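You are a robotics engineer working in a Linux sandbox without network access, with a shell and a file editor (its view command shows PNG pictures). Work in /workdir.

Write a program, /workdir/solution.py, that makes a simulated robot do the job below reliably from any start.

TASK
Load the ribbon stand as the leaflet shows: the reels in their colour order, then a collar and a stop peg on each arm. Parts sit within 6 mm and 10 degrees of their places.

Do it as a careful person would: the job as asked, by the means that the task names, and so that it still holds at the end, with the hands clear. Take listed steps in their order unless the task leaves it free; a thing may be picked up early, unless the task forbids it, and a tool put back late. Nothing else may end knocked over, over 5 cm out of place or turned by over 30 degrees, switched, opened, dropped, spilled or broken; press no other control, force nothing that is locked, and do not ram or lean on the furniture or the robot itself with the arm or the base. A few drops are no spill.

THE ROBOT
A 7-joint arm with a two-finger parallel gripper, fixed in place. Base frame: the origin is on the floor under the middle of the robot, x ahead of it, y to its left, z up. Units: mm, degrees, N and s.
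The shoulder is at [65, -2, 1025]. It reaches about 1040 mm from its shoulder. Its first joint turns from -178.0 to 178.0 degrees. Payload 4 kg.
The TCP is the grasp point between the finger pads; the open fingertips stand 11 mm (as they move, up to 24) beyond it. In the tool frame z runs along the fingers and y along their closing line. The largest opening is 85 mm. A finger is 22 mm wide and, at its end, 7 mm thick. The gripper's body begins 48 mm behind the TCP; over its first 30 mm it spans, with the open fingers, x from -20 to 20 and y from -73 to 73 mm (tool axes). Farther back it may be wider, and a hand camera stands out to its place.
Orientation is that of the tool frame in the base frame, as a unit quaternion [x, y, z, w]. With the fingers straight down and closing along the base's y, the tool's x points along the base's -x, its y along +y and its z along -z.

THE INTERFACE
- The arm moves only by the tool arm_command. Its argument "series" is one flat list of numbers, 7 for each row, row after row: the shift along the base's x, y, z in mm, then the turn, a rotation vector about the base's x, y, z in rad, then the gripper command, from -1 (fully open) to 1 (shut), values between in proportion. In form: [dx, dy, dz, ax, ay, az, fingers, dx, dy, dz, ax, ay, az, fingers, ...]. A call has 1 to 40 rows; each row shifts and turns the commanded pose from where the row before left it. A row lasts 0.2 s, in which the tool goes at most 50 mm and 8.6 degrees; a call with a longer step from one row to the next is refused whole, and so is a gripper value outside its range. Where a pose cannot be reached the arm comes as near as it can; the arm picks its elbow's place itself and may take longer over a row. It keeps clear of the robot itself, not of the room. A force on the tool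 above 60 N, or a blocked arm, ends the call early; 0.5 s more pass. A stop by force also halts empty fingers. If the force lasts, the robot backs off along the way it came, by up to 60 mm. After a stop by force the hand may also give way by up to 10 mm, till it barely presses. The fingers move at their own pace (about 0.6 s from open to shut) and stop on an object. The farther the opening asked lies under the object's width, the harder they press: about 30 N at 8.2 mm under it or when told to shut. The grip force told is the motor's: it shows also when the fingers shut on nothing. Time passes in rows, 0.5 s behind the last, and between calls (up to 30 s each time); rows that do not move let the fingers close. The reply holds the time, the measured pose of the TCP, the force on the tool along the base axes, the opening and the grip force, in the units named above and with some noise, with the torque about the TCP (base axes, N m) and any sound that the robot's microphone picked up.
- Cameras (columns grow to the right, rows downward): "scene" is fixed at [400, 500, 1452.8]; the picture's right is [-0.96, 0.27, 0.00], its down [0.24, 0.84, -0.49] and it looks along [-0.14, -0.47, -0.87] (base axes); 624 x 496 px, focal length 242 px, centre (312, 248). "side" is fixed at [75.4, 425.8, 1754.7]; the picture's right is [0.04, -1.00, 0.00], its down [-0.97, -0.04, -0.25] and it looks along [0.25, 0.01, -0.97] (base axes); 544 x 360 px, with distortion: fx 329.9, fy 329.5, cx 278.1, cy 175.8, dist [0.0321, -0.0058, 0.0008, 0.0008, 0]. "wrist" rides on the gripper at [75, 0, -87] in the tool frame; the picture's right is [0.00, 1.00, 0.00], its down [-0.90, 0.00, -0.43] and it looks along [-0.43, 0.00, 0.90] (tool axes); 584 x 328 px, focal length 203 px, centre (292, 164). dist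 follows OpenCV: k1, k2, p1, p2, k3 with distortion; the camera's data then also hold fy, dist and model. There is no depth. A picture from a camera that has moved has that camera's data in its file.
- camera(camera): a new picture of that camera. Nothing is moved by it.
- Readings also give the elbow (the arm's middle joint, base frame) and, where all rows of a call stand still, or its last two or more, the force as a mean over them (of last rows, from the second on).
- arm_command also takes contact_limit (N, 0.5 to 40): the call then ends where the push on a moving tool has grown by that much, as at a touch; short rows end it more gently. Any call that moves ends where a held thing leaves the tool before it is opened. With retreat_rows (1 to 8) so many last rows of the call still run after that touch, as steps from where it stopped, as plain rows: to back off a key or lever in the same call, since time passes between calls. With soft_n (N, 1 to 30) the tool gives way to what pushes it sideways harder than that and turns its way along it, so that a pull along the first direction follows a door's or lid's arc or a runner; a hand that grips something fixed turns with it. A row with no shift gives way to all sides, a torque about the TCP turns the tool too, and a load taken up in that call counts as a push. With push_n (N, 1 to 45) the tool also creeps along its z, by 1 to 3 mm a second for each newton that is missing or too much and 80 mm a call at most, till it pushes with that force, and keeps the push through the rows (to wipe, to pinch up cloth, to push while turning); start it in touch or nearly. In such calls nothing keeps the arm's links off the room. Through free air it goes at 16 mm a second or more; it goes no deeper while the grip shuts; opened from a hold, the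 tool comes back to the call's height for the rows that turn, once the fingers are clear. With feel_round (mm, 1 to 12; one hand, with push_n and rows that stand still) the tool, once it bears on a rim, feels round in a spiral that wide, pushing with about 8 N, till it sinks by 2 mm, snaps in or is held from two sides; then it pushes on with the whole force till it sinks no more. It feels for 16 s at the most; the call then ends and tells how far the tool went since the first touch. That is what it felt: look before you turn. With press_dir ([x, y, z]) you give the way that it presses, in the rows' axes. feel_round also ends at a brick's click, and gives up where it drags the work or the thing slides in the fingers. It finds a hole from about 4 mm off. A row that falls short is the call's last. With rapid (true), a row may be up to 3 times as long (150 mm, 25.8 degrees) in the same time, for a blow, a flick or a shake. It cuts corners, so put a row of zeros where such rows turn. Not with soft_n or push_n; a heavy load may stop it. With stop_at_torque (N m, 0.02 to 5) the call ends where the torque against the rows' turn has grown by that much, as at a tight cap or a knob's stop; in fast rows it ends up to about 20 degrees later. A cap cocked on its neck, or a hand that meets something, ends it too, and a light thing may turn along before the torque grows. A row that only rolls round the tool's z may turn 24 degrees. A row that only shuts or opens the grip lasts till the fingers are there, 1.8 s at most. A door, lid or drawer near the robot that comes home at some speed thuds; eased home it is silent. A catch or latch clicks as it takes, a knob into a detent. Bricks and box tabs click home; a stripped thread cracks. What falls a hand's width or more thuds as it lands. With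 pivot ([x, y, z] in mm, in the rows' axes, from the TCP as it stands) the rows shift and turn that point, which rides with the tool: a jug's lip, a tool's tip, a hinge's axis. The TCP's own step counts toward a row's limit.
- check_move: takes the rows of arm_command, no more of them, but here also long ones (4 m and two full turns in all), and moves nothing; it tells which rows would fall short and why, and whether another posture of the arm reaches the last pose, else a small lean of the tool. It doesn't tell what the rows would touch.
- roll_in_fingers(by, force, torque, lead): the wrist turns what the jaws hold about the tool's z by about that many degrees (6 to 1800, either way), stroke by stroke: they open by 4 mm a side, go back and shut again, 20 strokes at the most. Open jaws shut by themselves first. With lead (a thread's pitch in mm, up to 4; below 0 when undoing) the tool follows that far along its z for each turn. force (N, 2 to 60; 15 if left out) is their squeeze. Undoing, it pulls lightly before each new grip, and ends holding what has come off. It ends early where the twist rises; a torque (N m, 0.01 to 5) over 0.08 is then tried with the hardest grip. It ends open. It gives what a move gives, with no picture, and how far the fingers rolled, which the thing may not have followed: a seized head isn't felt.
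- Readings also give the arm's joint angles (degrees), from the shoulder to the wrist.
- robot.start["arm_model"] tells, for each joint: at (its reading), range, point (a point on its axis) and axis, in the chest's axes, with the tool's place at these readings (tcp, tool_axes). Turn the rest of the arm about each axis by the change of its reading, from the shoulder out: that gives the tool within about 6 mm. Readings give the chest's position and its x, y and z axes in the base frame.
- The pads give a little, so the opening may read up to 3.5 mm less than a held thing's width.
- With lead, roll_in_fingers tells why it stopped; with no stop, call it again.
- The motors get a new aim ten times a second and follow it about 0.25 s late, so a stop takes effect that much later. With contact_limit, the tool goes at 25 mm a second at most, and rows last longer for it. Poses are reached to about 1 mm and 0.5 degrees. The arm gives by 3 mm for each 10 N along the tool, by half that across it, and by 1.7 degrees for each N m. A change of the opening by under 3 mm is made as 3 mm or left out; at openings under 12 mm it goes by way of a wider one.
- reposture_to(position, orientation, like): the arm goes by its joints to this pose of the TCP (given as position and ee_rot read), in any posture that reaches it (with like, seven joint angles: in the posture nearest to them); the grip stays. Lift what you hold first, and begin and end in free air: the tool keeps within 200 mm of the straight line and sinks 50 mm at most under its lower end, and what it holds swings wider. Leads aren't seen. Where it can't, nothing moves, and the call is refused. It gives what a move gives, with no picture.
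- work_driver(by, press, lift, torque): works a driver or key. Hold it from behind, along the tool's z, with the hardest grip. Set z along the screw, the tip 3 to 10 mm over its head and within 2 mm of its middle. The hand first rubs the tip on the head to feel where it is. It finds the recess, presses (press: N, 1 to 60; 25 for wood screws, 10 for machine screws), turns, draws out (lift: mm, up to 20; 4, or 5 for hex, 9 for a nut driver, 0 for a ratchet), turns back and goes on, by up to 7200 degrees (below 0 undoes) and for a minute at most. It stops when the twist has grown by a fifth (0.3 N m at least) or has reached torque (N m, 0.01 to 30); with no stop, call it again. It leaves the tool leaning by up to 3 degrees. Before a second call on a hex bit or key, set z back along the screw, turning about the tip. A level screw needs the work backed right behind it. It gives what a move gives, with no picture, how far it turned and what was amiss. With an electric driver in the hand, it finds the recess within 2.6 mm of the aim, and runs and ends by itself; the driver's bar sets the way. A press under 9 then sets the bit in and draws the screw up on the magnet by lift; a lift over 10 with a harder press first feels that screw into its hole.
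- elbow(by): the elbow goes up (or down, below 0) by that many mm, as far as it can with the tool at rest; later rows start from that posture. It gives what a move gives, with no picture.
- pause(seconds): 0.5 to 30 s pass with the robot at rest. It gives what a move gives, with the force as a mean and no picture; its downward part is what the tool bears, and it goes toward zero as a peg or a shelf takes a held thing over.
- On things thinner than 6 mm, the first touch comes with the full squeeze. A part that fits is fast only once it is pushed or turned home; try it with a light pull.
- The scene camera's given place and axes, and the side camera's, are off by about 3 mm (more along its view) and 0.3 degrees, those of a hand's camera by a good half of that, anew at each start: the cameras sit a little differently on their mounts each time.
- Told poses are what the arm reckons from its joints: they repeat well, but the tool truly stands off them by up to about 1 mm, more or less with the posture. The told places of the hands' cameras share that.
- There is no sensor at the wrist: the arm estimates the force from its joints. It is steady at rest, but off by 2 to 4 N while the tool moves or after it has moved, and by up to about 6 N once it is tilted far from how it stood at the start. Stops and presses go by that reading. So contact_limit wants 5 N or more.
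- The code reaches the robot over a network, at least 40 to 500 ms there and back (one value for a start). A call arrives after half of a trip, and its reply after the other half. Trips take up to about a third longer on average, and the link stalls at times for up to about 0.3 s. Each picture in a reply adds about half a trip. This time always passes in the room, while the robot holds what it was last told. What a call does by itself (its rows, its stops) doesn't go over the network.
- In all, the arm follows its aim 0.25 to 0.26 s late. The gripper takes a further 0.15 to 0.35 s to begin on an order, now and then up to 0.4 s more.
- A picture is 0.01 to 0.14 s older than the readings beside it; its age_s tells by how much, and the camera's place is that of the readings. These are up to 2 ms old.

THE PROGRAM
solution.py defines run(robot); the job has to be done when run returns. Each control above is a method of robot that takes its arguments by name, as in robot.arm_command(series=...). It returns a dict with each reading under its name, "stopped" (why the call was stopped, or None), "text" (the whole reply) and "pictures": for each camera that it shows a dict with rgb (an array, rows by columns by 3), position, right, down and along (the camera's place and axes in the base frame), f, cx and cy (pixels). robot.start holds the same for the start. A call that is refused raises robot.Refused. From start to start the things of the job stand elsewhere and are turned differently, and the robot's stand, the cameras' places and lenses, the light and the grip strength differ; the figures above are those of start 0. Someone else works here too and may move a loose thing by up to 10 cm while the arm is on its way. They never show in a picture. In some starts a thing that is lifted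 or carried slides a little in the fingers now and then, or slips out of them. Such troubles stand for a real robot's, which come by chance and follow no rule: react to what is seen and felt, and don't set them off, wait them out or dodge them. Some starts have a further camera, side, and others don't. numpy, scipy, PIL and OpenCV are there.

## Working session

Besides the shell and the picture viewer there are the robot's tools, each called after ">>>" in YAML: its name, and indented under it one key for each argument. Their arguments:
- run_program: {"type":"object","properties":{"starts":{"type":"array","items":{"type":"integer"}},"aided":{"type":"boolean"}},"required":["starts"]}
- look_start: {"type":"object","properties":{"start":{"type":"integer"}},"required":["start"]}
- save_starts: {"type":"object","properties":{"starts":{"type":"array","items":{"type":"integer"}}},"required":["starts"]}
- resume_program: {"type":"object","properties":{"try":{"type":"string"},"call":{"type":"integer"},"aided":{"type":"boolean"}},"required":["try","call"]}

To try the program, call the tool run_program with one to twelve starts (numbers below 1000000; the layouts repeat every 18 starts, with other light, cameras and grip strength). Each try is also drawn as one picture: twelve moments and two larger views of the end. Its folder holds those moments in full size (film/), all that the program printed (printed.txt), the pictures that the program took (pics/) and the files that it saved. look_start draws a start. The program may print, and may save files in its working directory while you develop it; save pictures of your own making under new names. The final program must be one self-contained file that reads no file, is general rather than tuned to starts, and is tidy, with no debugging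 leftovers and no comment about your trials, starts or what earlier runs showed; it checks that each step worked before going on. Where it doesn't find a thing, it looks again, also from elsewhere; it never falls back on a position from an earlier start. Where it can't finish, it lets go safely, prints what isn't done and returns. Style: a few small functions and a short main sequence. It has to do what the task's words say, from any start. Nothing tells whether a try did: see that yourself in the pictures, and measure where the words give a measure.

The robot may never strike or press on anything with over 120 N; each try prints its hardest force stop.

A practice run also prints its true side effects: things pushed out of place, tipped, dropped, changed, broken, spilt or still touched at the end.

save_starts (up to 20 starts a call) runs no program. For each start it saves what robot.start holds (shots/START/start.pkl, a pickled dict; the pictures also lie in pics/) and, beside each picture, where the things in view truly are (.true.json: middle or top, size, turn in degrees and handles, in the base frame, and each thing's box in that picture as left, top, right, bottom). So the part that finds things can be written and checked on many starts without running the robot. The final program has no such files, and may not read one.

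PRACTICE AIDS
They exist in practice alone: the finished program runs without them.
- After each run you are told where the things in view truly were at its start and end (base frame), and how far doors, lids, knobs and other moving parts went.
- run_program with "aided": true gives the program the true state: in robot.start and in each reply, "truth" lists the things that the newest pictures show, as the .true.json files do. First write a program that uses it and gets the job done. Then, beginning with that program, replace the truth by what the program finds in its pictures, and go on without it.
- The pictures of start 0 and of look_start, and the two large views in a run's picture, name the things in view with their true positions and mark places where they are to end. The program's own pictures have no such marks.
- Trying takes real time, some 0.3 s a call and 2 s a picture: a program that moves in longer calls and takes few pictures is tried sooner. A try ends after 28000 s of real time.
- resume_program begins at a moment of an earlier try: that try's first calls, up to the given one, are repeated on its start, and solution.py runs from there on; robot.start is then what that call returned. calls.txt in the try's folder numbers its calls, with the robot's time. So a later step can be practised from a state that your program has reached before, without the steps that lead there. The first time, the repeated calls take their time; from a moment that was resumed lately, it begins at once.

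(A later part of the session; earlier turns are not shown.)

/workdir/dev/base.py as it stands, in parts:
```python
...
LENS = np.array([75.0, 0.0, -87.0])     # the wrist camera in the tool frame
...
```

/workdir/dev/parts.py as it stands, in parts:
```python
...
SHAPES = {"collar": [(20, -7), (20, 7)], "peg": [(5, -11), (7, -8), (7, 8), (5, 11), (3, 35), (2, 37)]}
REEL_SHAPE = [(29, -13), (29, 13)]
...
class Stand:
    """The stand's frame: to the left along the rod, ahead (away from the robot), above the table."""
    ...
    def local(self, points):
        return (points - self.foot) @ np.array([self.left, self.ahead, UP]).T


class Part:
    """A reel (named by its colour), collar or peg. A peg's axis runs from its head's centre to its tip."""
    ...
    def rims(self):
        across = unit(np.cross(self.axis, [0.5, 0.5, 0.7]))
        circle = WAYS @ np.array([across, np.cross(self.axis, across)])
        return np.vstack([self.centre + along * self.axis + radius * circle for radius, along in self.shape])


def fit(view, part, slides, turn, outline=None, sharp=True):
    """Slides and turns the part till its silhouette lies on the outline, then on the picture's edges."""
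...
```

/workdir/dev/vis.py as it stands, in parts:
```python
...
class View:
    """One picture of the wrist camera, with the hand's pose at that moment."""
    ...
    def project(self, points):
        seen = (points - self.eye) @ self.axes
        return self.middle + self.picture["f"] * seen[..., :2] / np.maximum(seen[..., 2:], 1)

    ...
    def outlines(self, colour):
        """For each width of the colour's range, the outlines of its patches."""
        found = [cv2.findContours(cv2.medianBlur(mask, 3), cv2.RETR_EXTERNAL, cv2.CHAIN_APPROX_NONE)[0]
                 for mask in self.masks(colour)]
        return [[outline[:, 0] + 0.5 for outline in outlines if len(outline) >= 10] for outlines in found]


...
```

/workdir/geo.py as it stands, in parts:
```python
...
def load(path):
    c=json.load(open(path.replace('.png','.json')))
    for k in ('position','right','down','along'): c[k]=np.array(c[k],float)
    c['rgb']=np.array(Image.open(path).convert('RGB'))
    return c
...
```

```bash
cd /workdir && cat dev/job.py
```

```text
SAFE, CARRY, LANE = 215.0, 118.0, -110.0     # heights over the stand and over the rack; a way between the two
# The loaded stand as boxes: half length, half depth, bottom, top.
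STAND_BOXES = np.array([(45, 60, 0, 16), (65, 11, 0, 16), (15, 30, 0, 138), (107, 29, 79, 137), (136, 8, 102, 140)], float)
LOOKOUTS = [(0, -220), (-170, -200), (170, -200), (0, -120), (-280, -100), (280, -100)]


def fingertips(opening):
    """How far the fingertips stand beyond the TCP."""
    return np.interp(opening, [14, 30, 56, 70, OPEN], [24, 23.4, 19, 16, 11])


def raised(stand, position):
    return np.append(position[:2], max(position[2], stand.table + SAFE))


def reachable(arm, stand, position, rotation):
    return all(arm.posture(p, rotation) is not None for p in (position, raised(stand, position)))


def travel(arm, stand, position, rotation):
    """Up to the safe height, across and down again."""
    if arm.position[2] < stand.table + SAFE - 5:
        arm.move(raised(stand, arm.position))
    arm.swing(raised(stand, position), rotation)
    if position[2] < stand.table + SAFE:
        arm.move(position, rotation)


def hazard(stand, view, position, rotation, opening):
    """A penalty for a pose in which the hand, as a set of balls, comes near anything."""
    half, tip = opening / 2, fingertips(opening)
    finger = [(-7, half + 4, tip - 4, 4), (7, half + 4, tip - 4, 4), (0, half + 6, -10, 12), (0, half + 8, -60, 24), (75, 25, -92, 24)]
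    body = [(0, 0, -105, 46), (0, 0, -170, 55), (0, 0, -240, 60), (0, 0, -310, 80)]
    balls = np.vstack([finger, np.multiply(finger, [1, -1, 1, 1]), body])
    centres, radii = position + rotation.apply(balls[:, :3]), balls[:, 3]
    left, ahead, height = stand.local(centres).T
    outside = [np.linalg.norm(np.maximum([abs(left) - a, abs(ahead) - b, np.maximum(low - height, height - high)], 0), axis=0)
               for a, b, low, high in STAND_BOXES]
    leaflet = np.maximum(50 + 0.3 * height - ahead, height - 280)
    gaps = np.vstack([*outside, leaflet, np.where(radii > 12, height, np.inf)]) - radii
    low = centres[height - radii < 45]
    clutter = view.sample(view.hsv[1], np.c_[low[:, :2], np.full(len(low), stand.table + 10)]) > 0.25
    return (np.maximum(0, np.minimum(radii, 10) - gaps) ** 2).sum() / 4 + 2 * clutter.sum()


def best_pose(arm, stand, view, poses, opening):
    """Of (cost, position, rotation), the reachable one that costs least with its hazard."""
    ranked = sorted(poses, key=lambda pose: pose[0] + hazard(stand, view, pose[1], pose[2], opening))
    for _, position, rotation in ranked:
        if reachable(arm, stand, position, rotation) and reachable(arm, stand, position - rotation.apply([0, 0, 150]), rotation):
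            return position, rotation
    raise Retry("out of reach")


def low_grasp(stand, point, heading, pitch, roll, opening):
    """The pose that puts the fingers' lowest edge on the table under a point."""
    rotation = attitude(heading, pitch, roll)
    nip = rotation.apply([11 * np.clip(pitch / 30, -1, 1), 0, fingertips(opening)])
    return np.append(point[:2], stand.table + 1.5 + abs(np.sin(np.radians(roll))) * (opening / 2 + 7)) - nip, rotation


def grasps(stand, part, side):
    """The ways to take a part, as (cost, position, rotation)."""
    along = bearing(part.axis)
    if part.kind == "peg":
        yield -6, *low_grasp(stand, part.centre, along + 180, -45, 0, 14)
        for shaft, flip, yaw, pitch, roll in product((0, 1), (0, 180), (0, 25, -25), (0, 20, -20, 35), (0, 10, -10)):
            cost = 4 * shaft + abs(yaw) / 5 + abs(pitch) / 10 + abs(roll) / 3
            yield cost, *low_grasp(stand, part.centre + 25 * shaft * part.axis, along + flip + yaw, pitch, roll, 26)
    elif abs(part.axis[2]) > 0.7:
        for heading in range(0, 360, 15):
            yield level(heading) @ stand.ahead, *low_grasp(stand, part.centre, heading, -60, 0, 2 * part.radius)
    else:
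        for flip, pitch, roll in product((0, 180), (0, 15, 30), (0, 15, -15)):
            rotation = attitude(along + flip, pitch, roll)
            cost = pitch / 5 + abs(roll) / 5 + side * level(along + flip) @ stand.left
            yield cost, part.centre - rotation.apply([-6 if part.kind == "collar" else 0, 0, 7]), rotation


def close_in(arm, stand, view, part, side, opening):
    """Nears the part in two stages and looks at each, as it may have been moved. Gives the part and its grasp."""
    position, rotation = best_pose(arm, stand, view, grasps(stand, part, side), opening)
    gap = 150
    for _ in range(6):
        stand_off = position - rotation.apply([0, 0, gap])
        if gap == 150:
            travel(arm, stand, stand_off, rotation)
        else:
            arm.move(stand_off, rotation)
        view = arm.look()
        seen = [p for p in spot(view, stand, part.kind) if np.linalg.norm(p.centre - part.centre) < 130]
        if not seen:
            return None
        part, before = min(seen, key=lambda p: np.linalg.norm(p.centre - part.centre)), position
        poses = [(cost - 4 * (turn_between(r, rotation) < 12), p, r) for cost, p, r in grasps(stand, part, side)]
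        position, rotation = best_pose(arm, stand, view, poses, opening)
        steady = np.linalg.norm(position - before) < 20 and turn_between(rotation, arm.rotation) < 25
        if steady and gap < 150:
            arm.move(position - rotation.apply([0, 0, gap]), rotation)
            return part, position, rotation
        gap = 70 if steady else 150
    return None


def pick(arm, stand, view, kind, side):
    """Takes a loose part of that kind, the one most on that side first. Gives it in the tool's frame."""
    opening = {"peg": 26, "collar": 66}.get(kind, OPEN)
    arm.grip(max(opening, 50))
    for part in sorted(spot(view, stand, kind), key=lambda p: p.misfit - side * stand.local(p.centre)[0] / 300)[:3]:
        if found := close_in(arm, stand, view, part, side, opening):
            break
    else:
        raise Retry(f"no {kind} in sight")
    part, position, rotation = found
    arm.grip(opening)
    arm.move(position + rotation.apply([0, 0, 4 * (kind == "peg")]), rotation, step=5, touch=9)
    if np.linalg.norm(arm.position - position) > 5:
        raise Retry("the fingers met something")
    if kind == "peg":
        part.centre[2] = arm.position[2] + 7 - max(-rotation.apply([x, y, fingertips(opening)])[2] for x in (-11, 11) for y in (-20, 20))
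        arm.move(arm.position + UP, step=5)
    arm.grip(0)
    held = Part(kind, arm.rotation.inv().apply(part.centre - arm.position) * [1, 0, 1], unit(arm.rotation.inv().apply(part.axis) * [1, 0, 1]))
    check_grip(arm, held)
    arm.back_off(80)
    arm.move(stand.at(np.clip(stand.local(arm.position)[0], -190, 190), LANE, CARRY), step=25)
    check_grip(arm, held)
    return held


def check_grip(arm, held):
    if not any(-3.5 < arm.state["width"] - 2 * radius < 2.5 for radius in held.shape[:, 0]):
        raise Retry(f"the {held.kind} is not in the fingers")


def set_down(arm, stand, held, side):
    """Lays what is held on a bare patch of the table; a peg so that it can be taken for its hole on that side."""
    view, poses = arm.look(), []
    for left, ahead, turn in product((-220, -170, -110, 110, 170, 220), (-90, -60), range(0, 360, 15)):
        rotation = Rotation.from_euler("z", turn, degrees=True) * arm.rotation
        axis = rotation.apply(held.axis)
        place = stand.at(left, ahead, held.half if abs(axis[2]) > 0.7 else held.radius)
        cost = -side * left / 100 - 3 * axis @ unit(stand.ahead - side * stand.left) * (held.kind == "peg")
        poses.append((cost, place - rotation.apply(held.centre), rotation))
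    position, rotation = best_pose(arm, stand, view, poses, arm.state["width"] + 14)
    travel(arm, stand, position + UP * 40, rotation)
    arm.move(position - UP * 6, rotation, step=4, touch=7)
    release(arm, 14)


def release(arm, by):
    arm.grip(min(OPEN, arm.state["width"] + by))
    arm.back_off(60)


def ring_in_hand(arm, held):
    """Where the held ring sits in the fingers now, in the tool's frame."""
    check_grip(arm, held)
    view, rotation = arm.look(), arm.rotation
    ring = Part(held.kind, arm.position + rotation.apply(held.centre), rotation.apply(held.axis))
    x, y, z = rotation.as_matrix().T
    outlines = [o for o in chain(*view.outlines("pale" if held.kind == "collar" else held.kind))
                if len(o) > 120 and np.linalg.norm(o.mean(0) - view.project(ring.centre)) < 50]
    fits = [fit(view, ring, np.array([x, z]), y, outline) for outline in outlines]
    if not fits or min(f.misfit for f in fits) > 3:
        return None
    ring = min(fits, key=lambda f: f.misfit)
    return Part(held.kind, rotation.inv().apply(ring.centre - arm.position), rotation.inv().apply(ring.axis))


def along_rod(arm, stand, side, pitch):
    """The hand's attitude for working along an arm, leaning towards the robot as far as the reach asks."""
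    for lean in (15, 25, 35, 45):
        rotation = attitude(bearing(-side * stand.left), pitch, side * lean)
        if all(reachable(arm, stand, stand.at(side * left, 0, CARRY), rotation) for left in (20, 220)):
            return rotation
    raise Retry("out of reach")


def thread(arm, stand, held, side, seat):
    """Slides the held ring along an arm till its inner face is `seat` mm from the post's middle."""
    def aim(left):
        return stand.at(side * (left + held.half), 0, ROD_HEIGHT) - rotation.apply(held.centre)

    def pitch():
        return np.degrees(np.arctan(-held.axis[2] / held.axis[0]))

    rotation = along_rod(arm, stand, side, pitch())
    if turn_between(rotation, arm.rotation) > 45:
        travel(arm, stand, aim(ROD_END + 45), rotation)
    else:
        arm.move(aim(ROD_END + 45) + LANE * stand.ahead, rotation, step=25)
    for _ in range(3):
        arm.move(aim(ROD_END + 45), rotation, step=25)
        seen = ring_in_hand(arm, held)
        if seen is None:
            break
        held = seen
        if not -15 < pitch() < 40:
            break
        rotation = along_rod(arm, stand, side, pitch())
        arm.settle(aim(ROD_END + 6), rotation, 0.7)
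        arm.move(aim(seat - 3), rotation, step=5, touch=10)
        check_grip(arm, held)
        if side * (arm.position - aim(seat)) @ stand.left < 8:
            return release(arm, 18)
    arm.move(aim(ROD_END + 45), rotation, step=25)
    set_down(arm, stand, held, side)
    raise Retry(f"the {held.kind} did not go on")


def overlook(arm, stand, attempt):
    """A picture of the whole work place, from another spot for each attempt."""
    rotation = attitude(bearing(-stand.ahead), -25)
    travel(arm, stand, stand.at(*LOOKOUTS[attempt % len(LOOKOUTS)], 470) - rotation.apply(LENS), rotation)
    return arm.look()


def on_rod(view, stand, kind, side, seat):
    """Whether a ring of that kind is seen round the arm, from its seat outwards."""
    axis = np.array([stand.at(side * left, 0, ROD_HEIGHT) for left in np.arange(seat, ROD_END + 10)])
    across = 15 * unit(np.cross(view.eye - axis, stand.left))
    mask = np.float32(view.masks("pale" if kind == "collar" else kind)[-1])
    return ((view.sample(mask, axis + across) > 0.5) & (view.sample(mask, axis - across) > 0.5)).sum() >= 8


def load_ring(arm, stand, view, kind, side, seat):
    if not on_rod(view, stand, kind, side, seat):
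        thread(arm, stand, pick(arm, stand, view, kind, side), side, seat)


def snug_up(arm, stand, view, kind, side, seat):
    """Pushes an arm's rings against the post with the fingers astride the rod, and checks their length."""
    rotation = along_rod(arm, stand, side, 0)
    def aim(left):
        return stand.at(side * (left + 11), 0, ROD_HEIGHT) - rotation.apply([0, 0, 14])

    travel(arm, stand, aim(ROD_END + 25), rotation)
    arm.grip(25)
    arm.move(aim(seat - 6), rotation, step=4, touch=9)
    off = side * (arm.position - aim(seat)) @ stand.left
    arm.move(arm.position + side * 8 * stand.left)
    arm.back_off(60)
    if abs(off) > 3:
        raise Retry("the rings are not snug")


def facing_hole(stand, side):
    return attitude(bearing(stand.ahead - side * stand.left), 45)


def insert(arm, stand, held, side):
    """Lowers the held peg into its hole and lets it drop home."""
    rotation = facing_hole(stand, side)
    above = stand.holes[side] - rotation.apply(held.centre + 37 * held.axis)
    travel(arm, stand, above + UP * 25, rotation)
    check_grip(arm, held)
    arm.look()
    arm.settle(above + UP * 4, rotation, 0.3)
    arm.look()
    arm.move(above - UP * 16, rotation, step=1, touch=6)
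    arm.look()
    if arm.position[2] < above[2] - 11:
        return release(arm, 7)
    arm.move(above + UP * 40, step=10)
    check_grip(arm, held)
    set_down(arm, stand, held, side)
    raise Retry("the peg missed its hole")


def press_peg(arm, stand, side):
    """Feels for the peg's head with the shut fingers, and presses it home."""
    rotation = facing_hole(stand, side)
    home = stand.holes[side] + UP * 23 - rotation.apply([11, 0, fingertips(0)])
    travel(arm, stand, home + UP * 25, rotation)
    arm.grip(0)
    arm.move(home - UP * 6, rotation, step=2, touch=7)
    off = arm.position[2] - home[2]
    arm.move(home + UP * 25)
    if abs(off) > 3:
        raise Retry("the peg is not home")


def pegged(view, stand, side):
    """Whether a dark head is seen over the hole."""
    head = view.sample(view.hsv[2], stand.holes[side] + np.outer([12, 16, 20], UP))
    return head.max() < 0.55 * np.percentile(view.hsv[2], 70)


def load_peg(arm, stand, view, kind, side, seat):
    if not pegged(view, stand, side):
        held = pick(arm, stand, view, kind, side)
        if facing_hole(stand, side).apply(held.axis)[2] > -0.99:
            set_down(arm, stand, held, side)
            raise Retry("the peg was laid down for another grasp")
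        insert(arm, stand, held, side)
    press_peg(arm, stand, side)


def find_rod(arm):
    """Looks round from above till two pictures agree on the rod's ends, left one first."""
    for azimuth in sorted((-70, -35, 0, 35, 70), key=lambda a: abs(a - bearing(arm.position - arm.shoulder))):
        ends, eye = None, arm.shoulder + level(azimuth) * 430 + UP * 205
        for _ in range(3):
            rotation = attitude(bearing(arm.shoulder - eye), -38)
            arm.swing(eye - rotation.apply(LENS), rotation)
            before, ends = ends, spot_rod(arm.look())
            if ends is None:
                break
            middle = ends.mean(0)
            if before is not None and np.linalg.norm(middle - before.mean(0)) < 25:
                return ends if np.cross(middle - arm.shoulder, ends[0] - ends[1])[2] > 0 else ends[::-1]
            eye = middle - level(bearing(middle - arm.shoulder)) * 90 + UP * 330
    raise Retry("no stand in sight")


def measure_stand(arm):
    """Sights both peg holes from the attitudes that the work will use."""
    ends = find_rod(arm)
    holes = ends.mean(0) + (ends - ends.mean(0)) * HOLE_AT / ROD_END + UP * HOLE_RISE
    sightings = []
    for side, inserting in ((LEFT, False), (LEFT, True), (RIGHT, False), (RIGHT, True)):
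        for back, across, up in ((130, 0, 200), (120, 60, 150), (140, -60, 140)):
            stand = Stand(holes)
            rotation = facing_hole(stand, side) if inserting else along_rod(arm, stand, side, 0)
            way = level(bearing(rotation.apply([-1, 0, 0])))
            eye = stand.holes[side] - way * back + np.cross(UP, way) * across + UP * up
            if not inserting:
                eye += way * 50 - stand.ahead * 60 + UP * 40
            (arm.move if across else arm.swing)(eye - rotation.apply(LENS), rotation)
            view = arm.look()
            for i, hole in enumerate(holes):
                pixel = spot_hole(view, hole, 15 if len(sightings) < 3 else 5)
                if pixel is not None:
                    sightings.append((view, i, pixel))
            holes = adjust(holes, sightings)
    if any(sum(i == k for _, i, _ in sightings) < 3 for k in (0, 1)):
        raise Retry("the peg holes are not seen")
    return Stand(holes)


STEPS = [(load_ring, "blue", RIGHT, 15), (load_ring, "red", LEFT, 15), (load_ring, "pink", RIGHT, 41), (load_ring, "yellow", LEFT, 41),
         (load_ring, "purple", RIGHT, 67), (load_ring, "green", LEFT, 67), (load_ring, "collar", RIGHT, 93), (load_ring, "collar", LEFT, 93),
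         (snug_up, "rings", RIGHT, 107), (snug_up, "rings", LEFT, 107), (load_peg, "peg", RIGHT, HOLE_AT), (load_peg, "peg", LEFT, HOLE_AT)]


def recover(arm, stand, trouble):
    arm.grip(max(arm.state["width"] + 10, 20) if arm.opening == 0 else arm.opening)
    if arm.position[2] < stand.table + SAFE - 5:
        arm.back_off(60)


def run(robot):
    arm = Arm(robot)
    stand = measure_stand(arm)
    for action, kind, side, seat in STEPS:
        for attempt in range(8):
            try:
                arm.grip(OPEN)
                action(arm, stand, overlook(arm, stand, attempt), kind, side, seat)
                break
            except (Retry, robot.Refused) as trouble:
                recover(arm, stand, trouble)
        else:
            print("not done:", kind, side)
            return
    overlook(arm, stand, 0)
```

```bash
cd /workdir && cat tl.py geo.py mc.py; ls runs/010_start0 | head -20; ls runs/010_start0/pics | head -8; ls runs/010_start0/pics | wc -l; grep -B1 "in hand" runs/010_start0/log.txt | grep -v "^--" | head -70
```

```text
import geo,glob,json,time,pickle
exec(open('dev/base.py').read()+open('dev/vis.py').read()+open('dev/parts.py').read())
np.set_printoptions(precision=1,suppress=True,linewidth=170)
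ORDER=['red','yellow','green','blue','pink','purple']
def truth(s):
    T={}
    for cam in ('wrist','side','scene'):
        for t in json.load(open(f'shots/{s%18}/pics/000_{cam}.true.json'))['things']: T[tuple(t['centre'])]=t
    T=list(T.values()); u=level(135); out=[]
    R=sorted([t for t in T if 'reel' in t['name']],key=lambda t:-np.dot(t['centre'],u))
    for t,k in zip(R,['pink','red','green','purple','yellow','blue']): out.append(Part(k,np.array(t['centre']),u))
    for t in T:
        if 'collar' in t['name']: out.append(Part('collar',np.array(t['centre']),u))
        if 'peg' in t['name']: d=level(t['yaw']+90); out.append(Part('peg',np.array(t['centre'])-13*d,d))
    c=np.mean([t['centre'] for t in R],0)+166*level(45); c[2]=846.8
    return out,Stand(np.array([c+118*u,c-118*u]))
def compare(v,T,st,kinds):
    o=[]
    for k in kinds:
        for p in spot(v,st,k):
            t=min([t for t in T if t.kind==k],key=lambda t:np.linalg.norm(t.centre-p.centre)); e=np.linalg.norm((t.centre-p.centre)[:2])
            a=np.degrees(np.arccos(np.clip(t.axis@p.axis if k=='peg' else abs(t.axis@p.axis),-1,1)))
            o.append((f'{k[:3]} {e:.1f} {a:.0f}d' if e<20 else f'FALSE {k} {st.local(p.centre)[:2].round()}')+f' m{p.misfit:.1f}'+(' c%.1f'%p.dbg[0] if k=='peg' else ''))
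    return ' | '.join(o)
import numpy as np, json, cv2, pickle
from PIL import Image
def load(path):
    c=json.load(open(path.replace('.png','.json')))
    for k in ('position','right','down','along'): c[k]=np.array(c[k],float)
    c['rgb']=np.array(Image.open(path).convert('RGB'))
    return c
def axes(c):
    M=np.array([c['right'],c['down'],c['along']],float)
    u,_,v=np.linalg.svd(M); return u@v
def proj(c,P):
    q=(np.asarray(P,float)-c['position'])@axes(c).T
    x=q[...,0]/q[...,2]; y=q[...,1]/q[...,2]
    if 'dist' in c:
        k1,k2,p1,p2,k3=c['dist']; r=x*x+y*y; s=1+k1*r+k2*r*r+k3*r**3
        x,y=x*s+2*p1*x*y+p2*(r+2*x*x), y*s+p1*(r+2*y*y)+2*p2*x*y
    return np.stack([c['cx']+c['f']*x,c['cy']+c.get('fy',c['f'])*y],-1)
def ray(c,uv):
    uv=np.array(uv,float)
    x=(uv[0]-c['cx'])/c['f']; y=(uv[1]-c['cy'])/c.get('fy',c['f'])
    if 'dist' in c:
        K=np.array([[c['f'],0,c['cx']],[0,c['fy'],c['cy']],[0,0,1]])
        x,y=cv2.undistortPoints(uv.reshape(1,1,2),K,np.array(c['dist'],float)).ravel()
    d=np.array([x,y,1])@axes(c); return d/np.linalg.norm(d)
def onz(c,uv,z):
    d=ray(c,uv); return c['position']+d*(z-c['position'][2])/d[2]
def tri(obs):
    A=np.zeros((3,3));b=np.zeros(3)
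    for c,uv in obs:
        d=ray(c,uv);M=np.eye(3)-np.outer(d,d);A+=M;b+=M@c['position']
    P=np.linalg.solve(A,b)
    return P.round(1),[ (proj(c,P)-uv).round(1) for c,uv in obs]
def zoom(path,out,box=None,k=3):
    im=cv2.imread(path)
    if box: im=im[box[1]:box[3],box[0]:box[2]]
    cv2.imwrite(out,cv2.resize(im,None,fx=k,fy=k,interpolation=cv2.INTER_CUBIC))
import sys,cv2,numpy as np,os
# mc.py out cols scale x0,y0,x1,y1 files...
out=sys.argv[1]; cols=int(sys.argv[2]); k=float(sys.argv[3]); b=list(map(int,sys.argv[4].split(',')))
ims=[]
for f in sys.argv[5:]:
    im=cv2.resize(cv2.imread(f)[b[1]:b[3],b[0]:b[2]],None,fx=k,fy=k,interpolation=cv2.INTER_CUBIC)
    cv2.putText(im,f.split('/')[-3][-6:]+' '+os.path.basename(f)[:3],(5,16),0,0.5,(0,255,255),1); ims.append(im)
while len(ims)%cols: ims.append(np.zeros_like(ims[0]))
cv2.imwrite(out,np.vstack([np.hstack(ims[i:i+cols]) for i in range(0,len(ims),cols)]))
calls.txt
film
film.png
log.txt
pics
printed.txt
solution.py
stand.pkl
000_scene.json
000_scene.png
000_side.json
000_side.png
000_wrist.json
000_wrist.png
003_wrist.json
003_wrist.png
294
[46 66s]    picture
[46 66s]   in hand (array([1.5, 0. , 6.9]), np.float64(-1.3)) was [ 0.2 -0.   6.4] true (array([0.3, 0.7, 5.4]), 90) w 57.6
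[57 80s]    picture
[57 80s]   in hand (array([2. , 0. , 6.1]), np.float64(-1.0)) was [1.5 0.  6.9] true (array([ 0.8, -0.3,  4.5]), 88) w 57.6
[81 119s]    picture
[81 119s]   in hand (array([ 0.7, -0. ,  6.1]), np.float64(-0.7)) was [ 0.4 -0.   6.6] true (array([2.7, 0.5, 4.8]), 90) w 57.6
[105 164s]    picture
[105 164s]   in hand (array([0.3, 0. , 6.4]), np.float64(-1.6)) was [0.1 0.  6.4] true (array([-0.9, -0.5,  5. ]), 90) w 57.6
[129 208s]    picture
[129 208s]   in hand (array([-0.4,  0. ,  6.1]), np.float64(-1.5)) was [0.2 0.  6.1] true (array([ 1.1, -0. ,  4.2]), 90) w 58.0
[152 246s]    picture
[152 246s]   in hand (array([ 1.1, -0. ,  6.1]), np.float64(-1.7)) was [ 0.1 -0.   6.2] true (array([-0.8,  0.3,  4.6]), 90) w 57.6
[175 283s]    picture
[175 283s]   in hand (array([ 0.8, -0. ,  7. ]), np.float64(-0.7)) was [0.1 0.  7.3] true (array([3.2, 0.4, 5. ]), 90) w 57.6
[200 322s]    picture
[200 322s]   in hand (array([-9. , -0. ,  8.1]), np.float64(-0.4)) was [-6.2  0.   6.7] true (array([-6.2, -0.6,  3.6]), 90) w 39.3
[205 328s]    picture
[205 328s]   in hand (array([-9. , -0. ,  8.9]), np.float64(0.4)) was [-9.  -0.   8.1] true (array([-6.1, -0.5,  3.9]), 90) w 39.3
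[211 334s]    picture
[211 334s]   in hand (array([-8.8, -0. ,  8.2]), np.float64(-0.1)) was [-9.  -0.   8.9] true (array([-6.7, -0.1,  4. ]), 91) w 39.3
[244 385s]    picture
[244 385s]   in hand (array([-11.6,   0. ,  13.9]), np.float64(-0.1)) was [-6.2 -0.   6.3] true (array([-8.4, -0.4,  8.6]), 90) w 39.3
[249 390s]    picture
[249 390s]   in hand (array([-11.8,  -0. ,  14.2]), np.float64(0.3)) was [-11.6   0.   13.9] true (array([-9. , -0.2,  8.3]), 90) w 39.3
[259 400s]    picture
[259 400s]   in hand (array([-11. ,   0. ,  13.6]), np.float64(-0.1)) was [-11.8  -0.   14.2] true (array([-7.9,  0.2,  8.2]), 90) w 39.3
[305 468s]    picture
[305 468s]   in hand (array([-11.3,   0. ,  14. ]), np.float64(0.5)) was [-5.7 -0.   6.9] true (array([-7.8,  0.2,  8.5]), 90) w 39.6
[313 477s]    picture
[313 477s]   in hand (array([-10.4,  -0. ,  14.5]), np.float64(2.6)) was [-11.3   0.   14. ] true (array([-7.7,  0.4,  9.2]), 88) w 39.6
[317 482s]    picture
[317 482s]   in hand (array([-9.9,  0. , 13.2]), np.float64(1.9)) was [-10.4  -0.   14.5] true (array([-7.6,  0.7,  8.6]), 90) w 39.6
[349 529s]    picture
[349 529s]   in hand (array([-10.8,  -0. ,  13.6]), np.float64(-0.3)) was [-5.3  0.   6.3] true (array([-8., -0.,  8.]), 90) w 39.3
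[360 539s]    picture
[360 539s]   in hand (array([-9.8, -0. , 13.7]), np.float64(0.5)) was [-10.8  -0.   13.6] true (array([-6.9, -0.3,  8.8]), 89) w 39.3
[371 549s]    picture
[371 549s]   in hand (array([-10. ,  -0. ,  13.3]), np.float64(0.7)) was [-9.8 -0.  13.7] true (array([-7.4, -0.4,  8. ]), 89) w 39.3
[406 602s]    picture
[406 602s]   in hand (array([-10.7,  -0. ,  13.5]), np.float64(-0.3)) was [-5.5  0.   6.6] true (array([-7.7, -0.6,  8.3]), 90) w 39.6
[411 608s]    picture
[411 608s]   in hand (array([-9.8, -0. , 13.9]), np.float64(-0.2)) was [-10.7  -0.   13.5] true (array([-6.9, -0.2,  8.6]), 90) w 39.6
[419 615s]    picture
[419 615s]   in hand (array([-10.3,   0. ,  14.1]), np.float64(0.4)) was [-9.8 -0.  13.9] true (array([-7.2,  0. ,  8.8]), 89) w 39.6
[454 670s]    picture
[454 670s]   in hand (array([-12.1,  -0. ,  13.5]), np.float64(-0.1)) was [-6.4 -0.   6. ] true (array([-8.9,  0. ,  7.5]), 90) w 39.6
[459 675s]    picture
[459 675s]   in hand (array([-11.3,  -0. ,  13.7]), np.float64(2.4)) was [-12.1  -0.   13.5] true (array([-8.4, -0.1,  8.5]), 88) w 39.6
[465 682s]    picture
[465 682s]   in hand (array([-11.4,  -0. ,  12.7]), np.float64(5.1)) was [-11.3  -0.   13.7] true (array([-8.1,  0.5,  8. ]), 88) w 39.6
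[499 729s]    picture
[499 729s]   in hand (array([-12. ,  -0. ,  14.1]), np.float64(-1.4)) was [-7.  -0.   7.8] true (array([-10. ,  -0.5,  10.1]), 90) w 40.0
[503 734s]    picture
[503 734s]   in hand (array([-11.3,   0. ,  14.9]), np.float64(9.1)) was [-12.   -0.   14.1] true (array([-8.4, -0.3,  9.9]), 80) w 40.0
[508 739s]    picture
[508 739s]   in hand None was [-11.3   0.   14.9] true (array([-9.4, -0.6, 10.4]), 86) w 39.6
[537 785s]    picture
[537 785s]   in hand (array([-9.3, -0. , 13.2]), np.float64(-1.6)) was [-5.9  0.   6.9] true (array([-7.5, -0.4,  8.3]), 90) w 40.0
[565 826s]    picture
[565 826s]   in hand (array([-8.6, -0. ,  9.7]), np.float64(-1.4)) was [-5.8  0.   6.9] true (array([-3.1,  0.3,  4.9]), 90) w 39.3
[571 832s]    picture
[571 832s]   in hand (array([-8.6, -0. ,  9.8]), np.float64(-0.4)) was [-8.6 -0.   9.7] true (array([-3.8, -0.1,  4.5]), 91) w 39.3
[575 837s]    picture
[575 837s]   in hand (array([-8.9, -0. ,  9.1]), np.float64(-0.9)) was [-8.6 -0.   9.8] true (array([-3.5,  0.3,  4.5]), 90) w 39.3
[611 886s]    picture
[611 886s]   in hand (array([-12.4,   0. ,  14.7]), np.float64(0.2)) was [-6.   0.   6.5] true (array([-6.1,  0.1,  9.3]), 90) w 39.6
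[622 897s]    picture
[622 897s]   in hand (array([-12.1,   0. ,  14.2]), np.float64(2.2)) was [-12.4   0.   14.7] true (array([-5.8,  0.6,  8.7]), 92) w 39.6
[629 904s]    picture
[629 904s]   in hand (array([-11.6,   0. ,  14.2]), np.float64(2.6)) was [-12.1   0.   14.2] true (array([-6.2,  0. ,  8.8]), 91) w 39.6
```

```bash
cd /workdir && sed -n 1,12p runs/010_start0/calls.txt | cut -c1-250; sed -n 200,203p runs/010_start0/calls.txt | cut -c1-400; ls runs/010_start0/pics | sed -n 90,130p | tr '\n' ' '; cat runs/010_start0/pics/200_wrist.json
```

```text
1 6.3 s reposture_to
2 6.4 s camera
3 8.3 s reposture_to
4 8.4 s camera
5 12.7 s reposture_to
6 12.8 s camera
7 14.2 s arm_command
8 14.3 s camera
9 16.0 s arm_command
10 16.2 s camera
11 19.0 s reposture_to
12 19.1 s camera
200 322.6 s camera
201 323.8 s arm_command
202 324.7 s arm_command
203 326.7 s arm_command
224_wrist.png 234_wrist.json 234_wrist.png 239_wrist.json 239_wrist.png 246_wrist.json 246_wrist.png 252_wrist.json 252_wrist.png 265_wrist.json 265_wrist.png 269_wrist.json 269_wrist.png 272_wrist.json 272_wrist.png 281_wrist.json 281_wrist.png 286_wrist.json 286_wrist.png 297_wrist.json 297_wrist.png 304_wrist.json 304_wrist.png 317_wrist.json 317_wrist.png 321_wrist.json 321_wrist.png 326_wrist.json 326_wrist.png 330_wrist.json 330_wrist.png 334_wrist.json 334_wrist.png 336_wrist.json 336_wrist.png 346_wrist.json 346_wrist.png 354_wrist.json 354_wrist.png 358_wrist.json 358_wrist.png cat: runs/010_start0/pics/200_wrist.json: No such file or directory
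```

```bash
cd /workdir && cat > ih.py <<'EOF'
import re,glob,pickle,numpy as np
def pics(run):
    calls=[int(l.split()[0]) for l in open(f'runs/{run}/calls.txt') if l.split()[-1]=='camera']
    files=[f for f in sorted(glob.glob(f'runs/{run}/pics/*_wrist.png')) if '/000_' not in f]
    return dict(zip(calls,files)),len(calls),len(files)
if __name__=='__main__':
    P,a,b=pics('010_start0'); print(a,b); print([(k,P[k][-13:-10]) for k in (46,57,81,105,129,152,175,200,244,565)])
EOF
python3 ih.py; cat runs/010_start0/pics/224_wrist.json
```

```text
144 144
[(46, '055'), (57, '068'), (81, '098'), (105, '127'), (129, '155'), (152, '181'), (175, '206'), (200, '234'), (244, '281'), (565, '617')]
{"position": [585.2, 145.5, 914.9], "right": [-0.6811, -0.7323, 0.0015], "down": [-0.6603, 0.6151, 0.4308], "along": [-0.3164, 0.2926, -0.9024], "f": 202.7, "cx": 292.0, "cy": 164.0, "age_s": 0.029}
```

```bash
cd /workdir && cat > t9.py <<'EOF'
from tl import *
import re, ih
def cases(run):
    P,_,_=ih.pics(run); out=[]
    for l in open(f'runs/{run}/log.txt'):
        m=re.match(r'\[(\d+) .*in hand .*true \(array\(\[(.*)\]\), (\d+)\) w ([\d.]+)',l)
        if m: out.append((P[int(m[1])],np.array([float(x) for x in m[2].split(',')]),float(m[4])))
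    return out
a=np.arctan2(0.4305,0.9026)
CAM=Rotation.from_matrix(np.transpose([[0,1,0],[-np.cos(a),0,-np.sin(a)],[-np.sin(a),0,np.cos(a)]]))
def tool(v):
    R=v.told*CAM.inv(); return v.picture['position']-R.apply(LENS),R
if __name__=='__main__':
    S=pickle.load(open('runs/010_start0/stand.pkl','rb')); View.white=S['white']; View.mount=S['mount']; print(S)
    C=cases('010_start0'); ims=[]
    for i in (0,2,3,7,10,29):
        f,c,w=C[i]; v=View(geo.load(f)); p,R=tool(v)
        ring=Part('collar' if w<45 else 'red',p+R.apply(c),R.apply([1,0,0]))
        k=4; x0,y0=212,130
        im=cv2.resize(cv2.imread(f)[y0:y0+150,x0:x0+160],None,fx=k,fy=k,interpolation=cv2.INTER_CUBIC)
        for q in v.project(ring.rims()): cv2.circle(im,tuple(np.int32((q-[x0,y0])*k)),1,(0,255,0) if w<45 else (255,255,255),-1)
        ims.append(im)
    cv2.imwrite('v/a.png',np.vstack([np.hstack(ims[:3]),np.hstack(ims[3:])]))
EOF
python3 t9.py
```

```text
{'holes': {1: array([368.9, 590.1, 846.9]), -1: array([535.7, 423.1, 846.9])}, 'mount': array([-1.3, -0.4,  2.2, -0. ,  0.1, -0. ]), 'white': array([1.1, 1. , 1. ], dtype=float32)}
```

View /workdir/v/a.png

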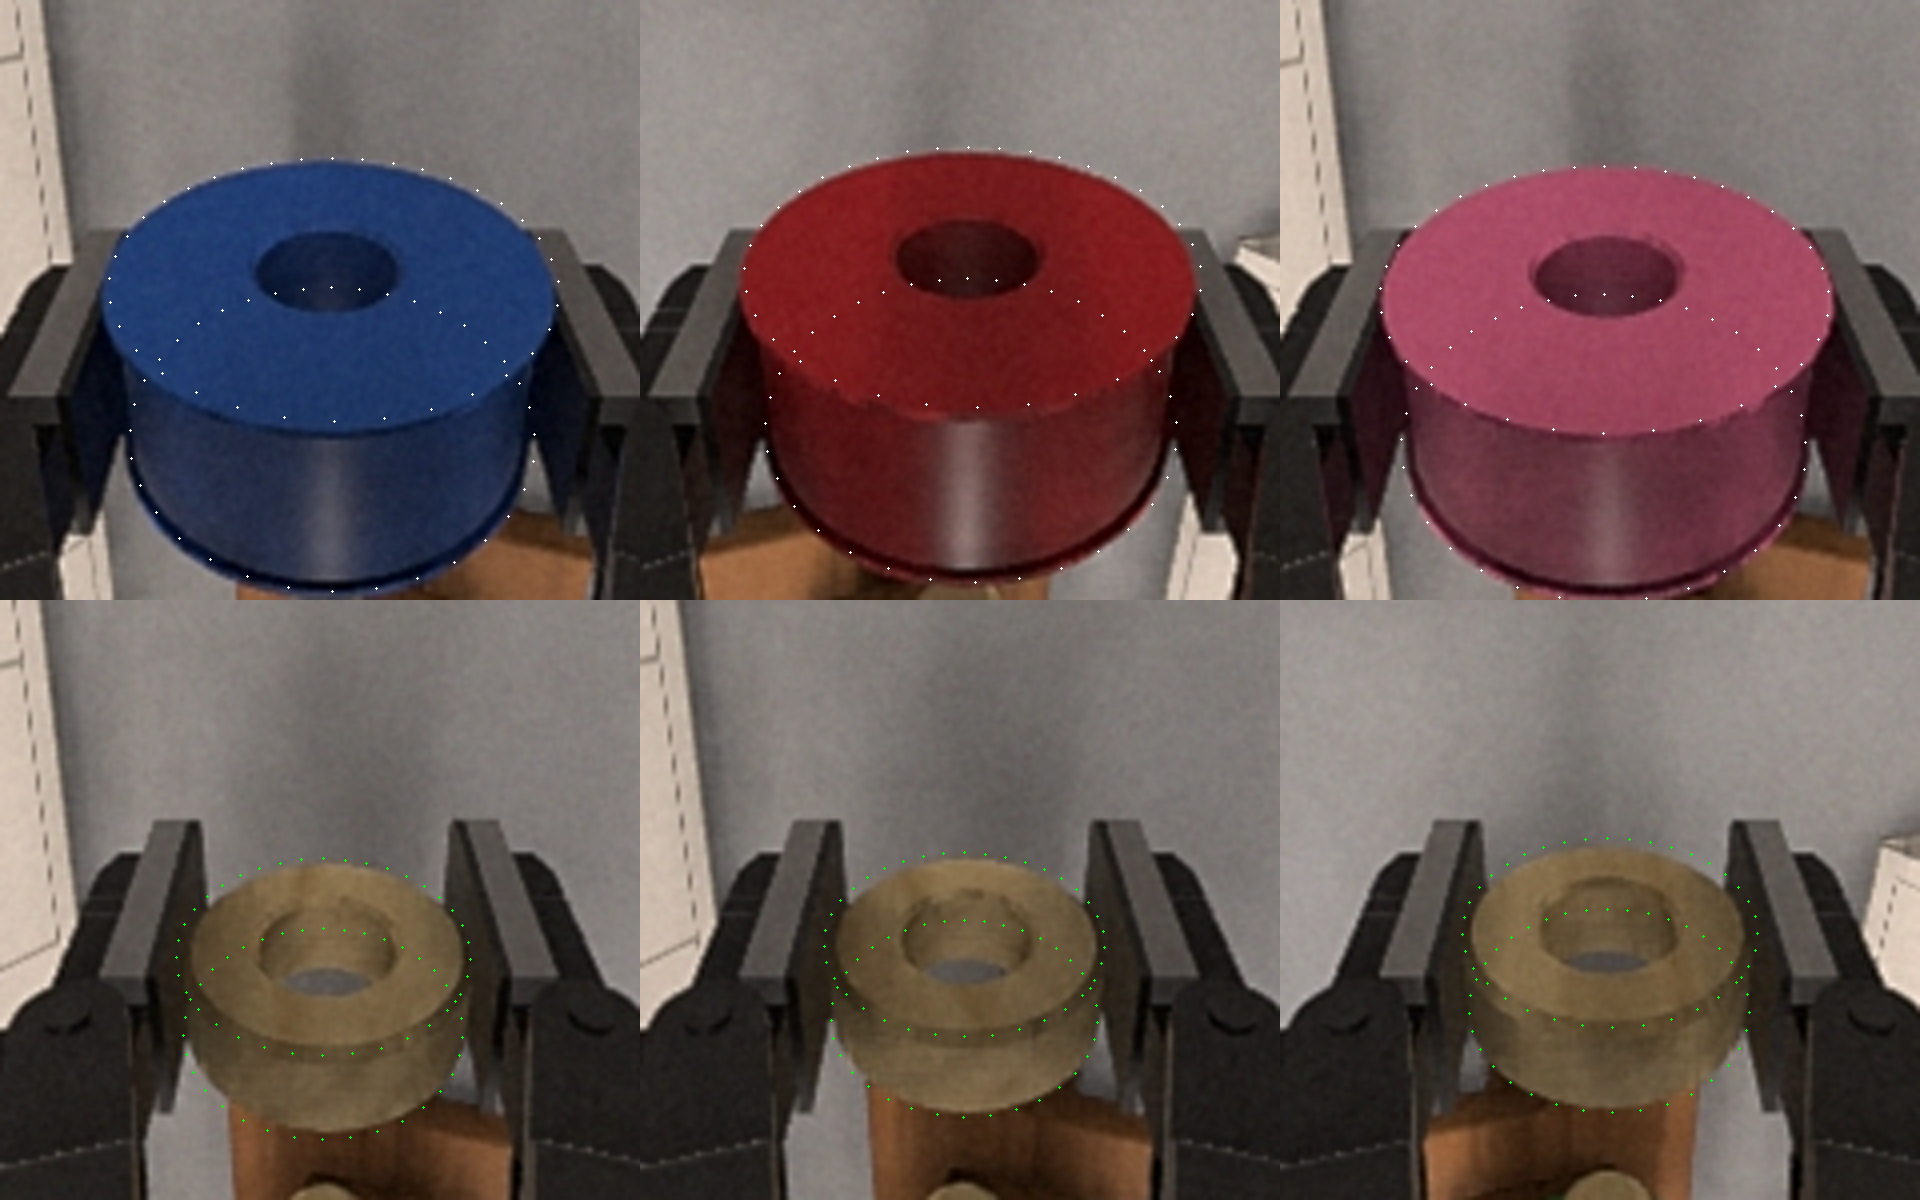

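```bash
cd /workdir && cat > t10.py <<'EOF'
from t9 import *
import tl
S=pickle.load(open('runs/010_start0/stand.pkl','rb')); View.white=S['white']; View.mount=S['mount']; st=Stand(np.array([S['holes'][1],S['holes'][-1]]))
C=cases('010_start0'); kinds=['blue','blue','red','pink','yellow','purple','green']+['collar']*40
D=[]
for (f,c,w),k in zip(C,kinds):
    v=View(geo.load(f)); p,R=tool(v); side=np.sign(st.local(p)[0])
    D.append((v,p,R,c,k,side))
def est(d):
    v,p,R,c,k,side=d
    ring=Part(k,p+R.apply(c+[1,0,-1]),R.apply([1,0,0])); x,y,z=R.as_matrix().T
    O=[o for o in chain(*v.outlines('pale' if k=='collar' else k)) if len(o)>120 and np.linalg.norm(o.mean(0)-v.project(ring.centre))<50]
    F=[fit(v,ring,np.array([x,z]),y,o) for o in O]
    r=min(F,key=lambda f:f.misfit)
    e=R.inv().apply(r.centre-p)-c; a=R.inv().apply(r.axis)
    return e[0]+1.5*side,e[2],np.degrees(np.arctan(-a[2]/a[0])),r.misfit
np.set_printoptions(precision=2)
for sh in ([(29,-13),(29,13)],[(29,-12.5),(29,12.5)],[(28.7,-13),(28.7,13)],[(28.7,-12.5),(28.7,12.5)]):
    tl.REEL_SHAPE[:]=sh
    E=np.array([est(d) for d in D[:7]]); print(sh,E.mean(0),E.std(0))
for ch in (1,1.5,2):
    tl.SHAPES['collar']=[(20-ch,-7),(20,-7+ch),(20,7-ch),(20-ch,7)]
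    E=np.array([est(d) for d in D[7:15]+D[16:20]+D[29:34]]); print(ch,E.mean(0),E.std(0))
EOF
python3 t10.py; grep -i "reel\|collar" shots/0/pics/000_wrist.true.json | head -2 | cut -c1-600
```

```text
[(29, -13), (29, 13)] [-0.78  0.77 -1.26  1.37] [1.25 0.31 0.33 0.79]
[(29, -12.5), (29, 12.5)] [-0.18  0.11 -0.54  1.34] [1.19 0.41 0.36 0.77]
[(28.7, -13), (28.7, 13)] [-0.17  0.01 -1.47  1.38] [1.24 0.31 0.33 0.79]
[(28.7, -12.5), (28.7, 12.5)] [ 0.41 -0.64 -0.7   1.35] [1.22 0.36 0.41 0.77]
1 [-3.25  2.46  1.74  0.41] [1.33 0.35 0.93 0.13]
1.5 [-2.69  1.83  3.08  0.41] [1.19 0.47 1.06 0.13]
2 [-2.02  1.11  4.36  0.42] [1.02 0.57 1.05 0.13]
{"time_s": 0.0, "things": [{"name": "narrow ribbon reel", "centre": [226.0, 499.0, 763.0], "size": [58.0, 58.0, 26.0], "yaw": 130.0, "tilt": 90, "foot_top_z": [734.0, 792.0], "box": [355, 110, 381, 137]}, {"name": "narrow ribbon reel", "centre": [443.0, 283.0, 763.0], "size": [58.0, 58.0, 26.0], "yaw": 130.0, "tilt": 90, "foot_top_z": [734.0, 792.0], "box": [265, 190, 287, 213]}, {"name": "narrow ribbon reel", "centre": [267.0, 458.0, 763.0], "size": [58.0, 58.0, 26.0], "yaw": 130.0, "tilt": 90, "foot_top_z": [734.0, 792.0], "box": [335, 128, 360, 153]}, {"name": "narrow ribbon reel", "centre"
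```

```bash
cd /workdir && python3 - <<'EOF'
import pickle,numpy as np
from scipy.spatial.transform import Rotation
np.set_printoptions(precision=4,suppress=True)
for s in (0,1,2,3,20):
    S=pickle.load(open(f'shots/{s}/start.pkl','rb')); c=S['pictures']['wrist']; R=Rotation.from_quat(S['ee_rot'])
    print(s,R.inv().apply(np.array(c['position'])-S['position']),R.inv().apply(c['along']),c['f'])
EOF
grep "in hand" runs/010_start0/log.txt | wc -l
```

```text
0 [ 74.   -0.7 -86.4] [-0.4314 -0.0002  0.9022] 202.7
1 [ 74.6749   0.6776 -86.5525] [-0.4286  0.0008  0.9035] 202.7
2 [ 74.897   -1.4778 -86.003 ] [-0.431  -0.002   0.9024] 202.7
3 [ 75.8997   0.3244 -86.2997] [-0.4297  0.0005  0.903 ] 202.7
20 [ 73.9271  -0.248  -86.348 ] [-0.4295  0.0006  0.9031] 202.7
47
```

```bash
cd /workdir && python3 - <<'EOF'
s=open('t9.py').read()
i=s.index('a=np.arctan2'); j=s.index('def tool')
s=s[:i]+"""S0=pickle.load(open('shots/0/start.pkl','rb')); c0=S0['pictures']['wrist']; R0=Rotation.from_quat(S0['ee_rot'])
CAM=R0.inv()*Rotation.from_matrix(np.transpose([c0[k] for k in ('right','down','along')])); LENS0=R0.inv().apply(np.array(c0['position'])-S0['position'])
"""+s[j:].replace('R.apply(LENS)','R.apply(LENS0)')
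open('t9.py','w').write(s)
s=open('t10.py').read()
s=s.replace("e[0]+1.5*side","e[0]+1.5*side")
s=s.replace("for sh in (","print([d[5] for d in D]);print(np.array([est(d) for d in D[:12]]))\nfor sh in (")
open('t10.py','w').write(s)
EOF
python3 t10.py
```

```text
[np.float64(-1.0), np.float64(-1.0), np.float64(1.0), np.float64(-1.0), np.float64(1.0), np.float64(-1.0), np.float64(1.0), np.float64(-1.0), np.float64(-1.0), np.float64(-1.0), np.float64(-1.0), np.float64(-1.0), np.float64(-1.0), np.float64(-1.0), np.float64(-1.0), np.float64(-1.0), np.float64(-1.0), np.float64(-1.0), np.float64(-1.0), np.float64(-1.0), np.float64(-1.0), np.float64(-1.0), np.float64(-1.0), np.float64(-1.0), np.float64(-1.0), np.float64(-1.0), np.float64(-1.0), np.float64(-1.0), np.float64(-1.0), np.float64(1.0), np.float64(1.0), np.float64(1.0), np.float64(1.0), np.float64(1.0), np.float64(1.0), np.float64(1.0), np.float64(1.0), np.float64(1.0), np.float64(1.0), np.float64(1.0)]
[[-5.01  2.42  2.52  1.76]
 [-3.69  1.53 -0.99  0.7 ]
 [ 2.63 -2.06 -6.42  2.55]
 [-2.72  1.1  -1.61  2.18]
 [ 0.22  1.36 -2.81  2.31]
 [-2.05  1.07 -1.97  1.31]
 [-1.92  2.97  0.44  1.23]
 [-6.62  4.64 -0.36  0.39]
 [-6.65  4.29 -0.19  0.41]
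 [-5.06  3.38 -1.55  0.75]
 [-6.41  4.22 -0.98  0.53]
 [-5.88  4.61 -0.98  0.65]]
[(29, -13), (29, 13)] [-1.79  1.2  -1.55  1.72] [2.35 1.48 2.57 0.62]
[(29, -12.5), (29, 12.5)] [-1.2   0.55 -0.83  1.7 ] [2.14 1.4  2.29 0.59]
[(28.7, -13), (28.7, 13)] [-1.24  0.49 -1.67  1.74] [2.38 1.51 2.63 0.62]
[(28.7, -12.5), (28.7, 12.5)] [-0.56 -0.24 -1.08  1.72] [2.18 1.41 2.37 0.6 ]
1 [-4.31  2.99  1.71  0.78] [1.35 0.58 0.87 0.31]
1.5 [-4.13  2.76  3.7   0.79] [0.97 1.02 1.47 0.32]
2 [-3.59  2.13  5.    0.8 ] [0.86 0.82 1.07 0.32]
```

```bash
cd /workdir && sed -i 's/R.apply(c+\[1,0,-1\])/R.apply(c*[1,0,1]+[1,0,-1])/; s/^print(\[d\[5\] for d in D\]);//' t10.py && python3 t10.py; python3 - <<'EOF'
import json
print(open('/workdir/runs/010_start0/pics/000_wrist.json').read())
print(open('/workdir/shots/0/pics/000_wrist.json').read())
EOF
```

```text
[[-3.37  0.99 -0.31  1.05]
 [-4.1   1.94 -0.29  0.99]
 [ 0.69  0.02 -3.54  2.4 ]
 [-2.06  0.45 -2.73  2.31]
 [ 0.22  1.36 -2.81  2.31]
 [-1.98  0.91 -1.99  1.02]
 [-1.06  2.15 -0.81  0.88]
 [-5.85  4.03 -1.31  0.75]
 [-5.75  3.54 -1.34  0.54]
 [-4.9   3.22 -1.67  0.84]
 [-5.8   3.67 -1.76  0.81]
 [-5.39  4.14 -1.58  0.79]]
[(29, -13), (29, 13)] [-1.66  1.12 -1.79  1.56] [1.63 0.71 1.22 0.68]
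[(29, -12.5), (29, 12.5)] [-0.98  0.4  -1.17  1.54] [1.39 0.72 0.98 0.64]
[(28.7, -13), (28.7, 13)] [-1.06  0.36 -2.    1.59] [1.68 0.73 1.33 0.68]
[(28.7, -12.5), (28.7, 12.5)] [-0.44 -0.3  -1.27  1.56] [1.56 0.73 1.18 0.64]
1 [-4.23  2.93  1.52  0.81] [1.39 0.46 0.95 0.11]
1.5 [-4.01  2.66  3.44  0.82] [0.91 0.85 1.28 0.11]
2 [-3.6   2.18  4.99  0.83] [0.91 0.8  1.13 0.1 ]
{"position": [111.3, 326.7, 1220.0], "right": [0.001, 1.0, 0.0002], "down": [0.9022, -0.0009, 0.4314], "along": [0.4314, -0.0002, -0.9022], "f": 202.7, "cx": 292.0, "cy": 164.0, "age_s": 0.039}
{"position": [111.3, 326.7, 1220.0], "right": [0.001, 1.0, 0.0002], "down": [0.9022, -0.0009, 0.4314], "along": [0.4314, -0.0002, -0.9022], "f": 202.7, "cx": 292.0, "cy": 164.0, "age_s": 0.039}
```

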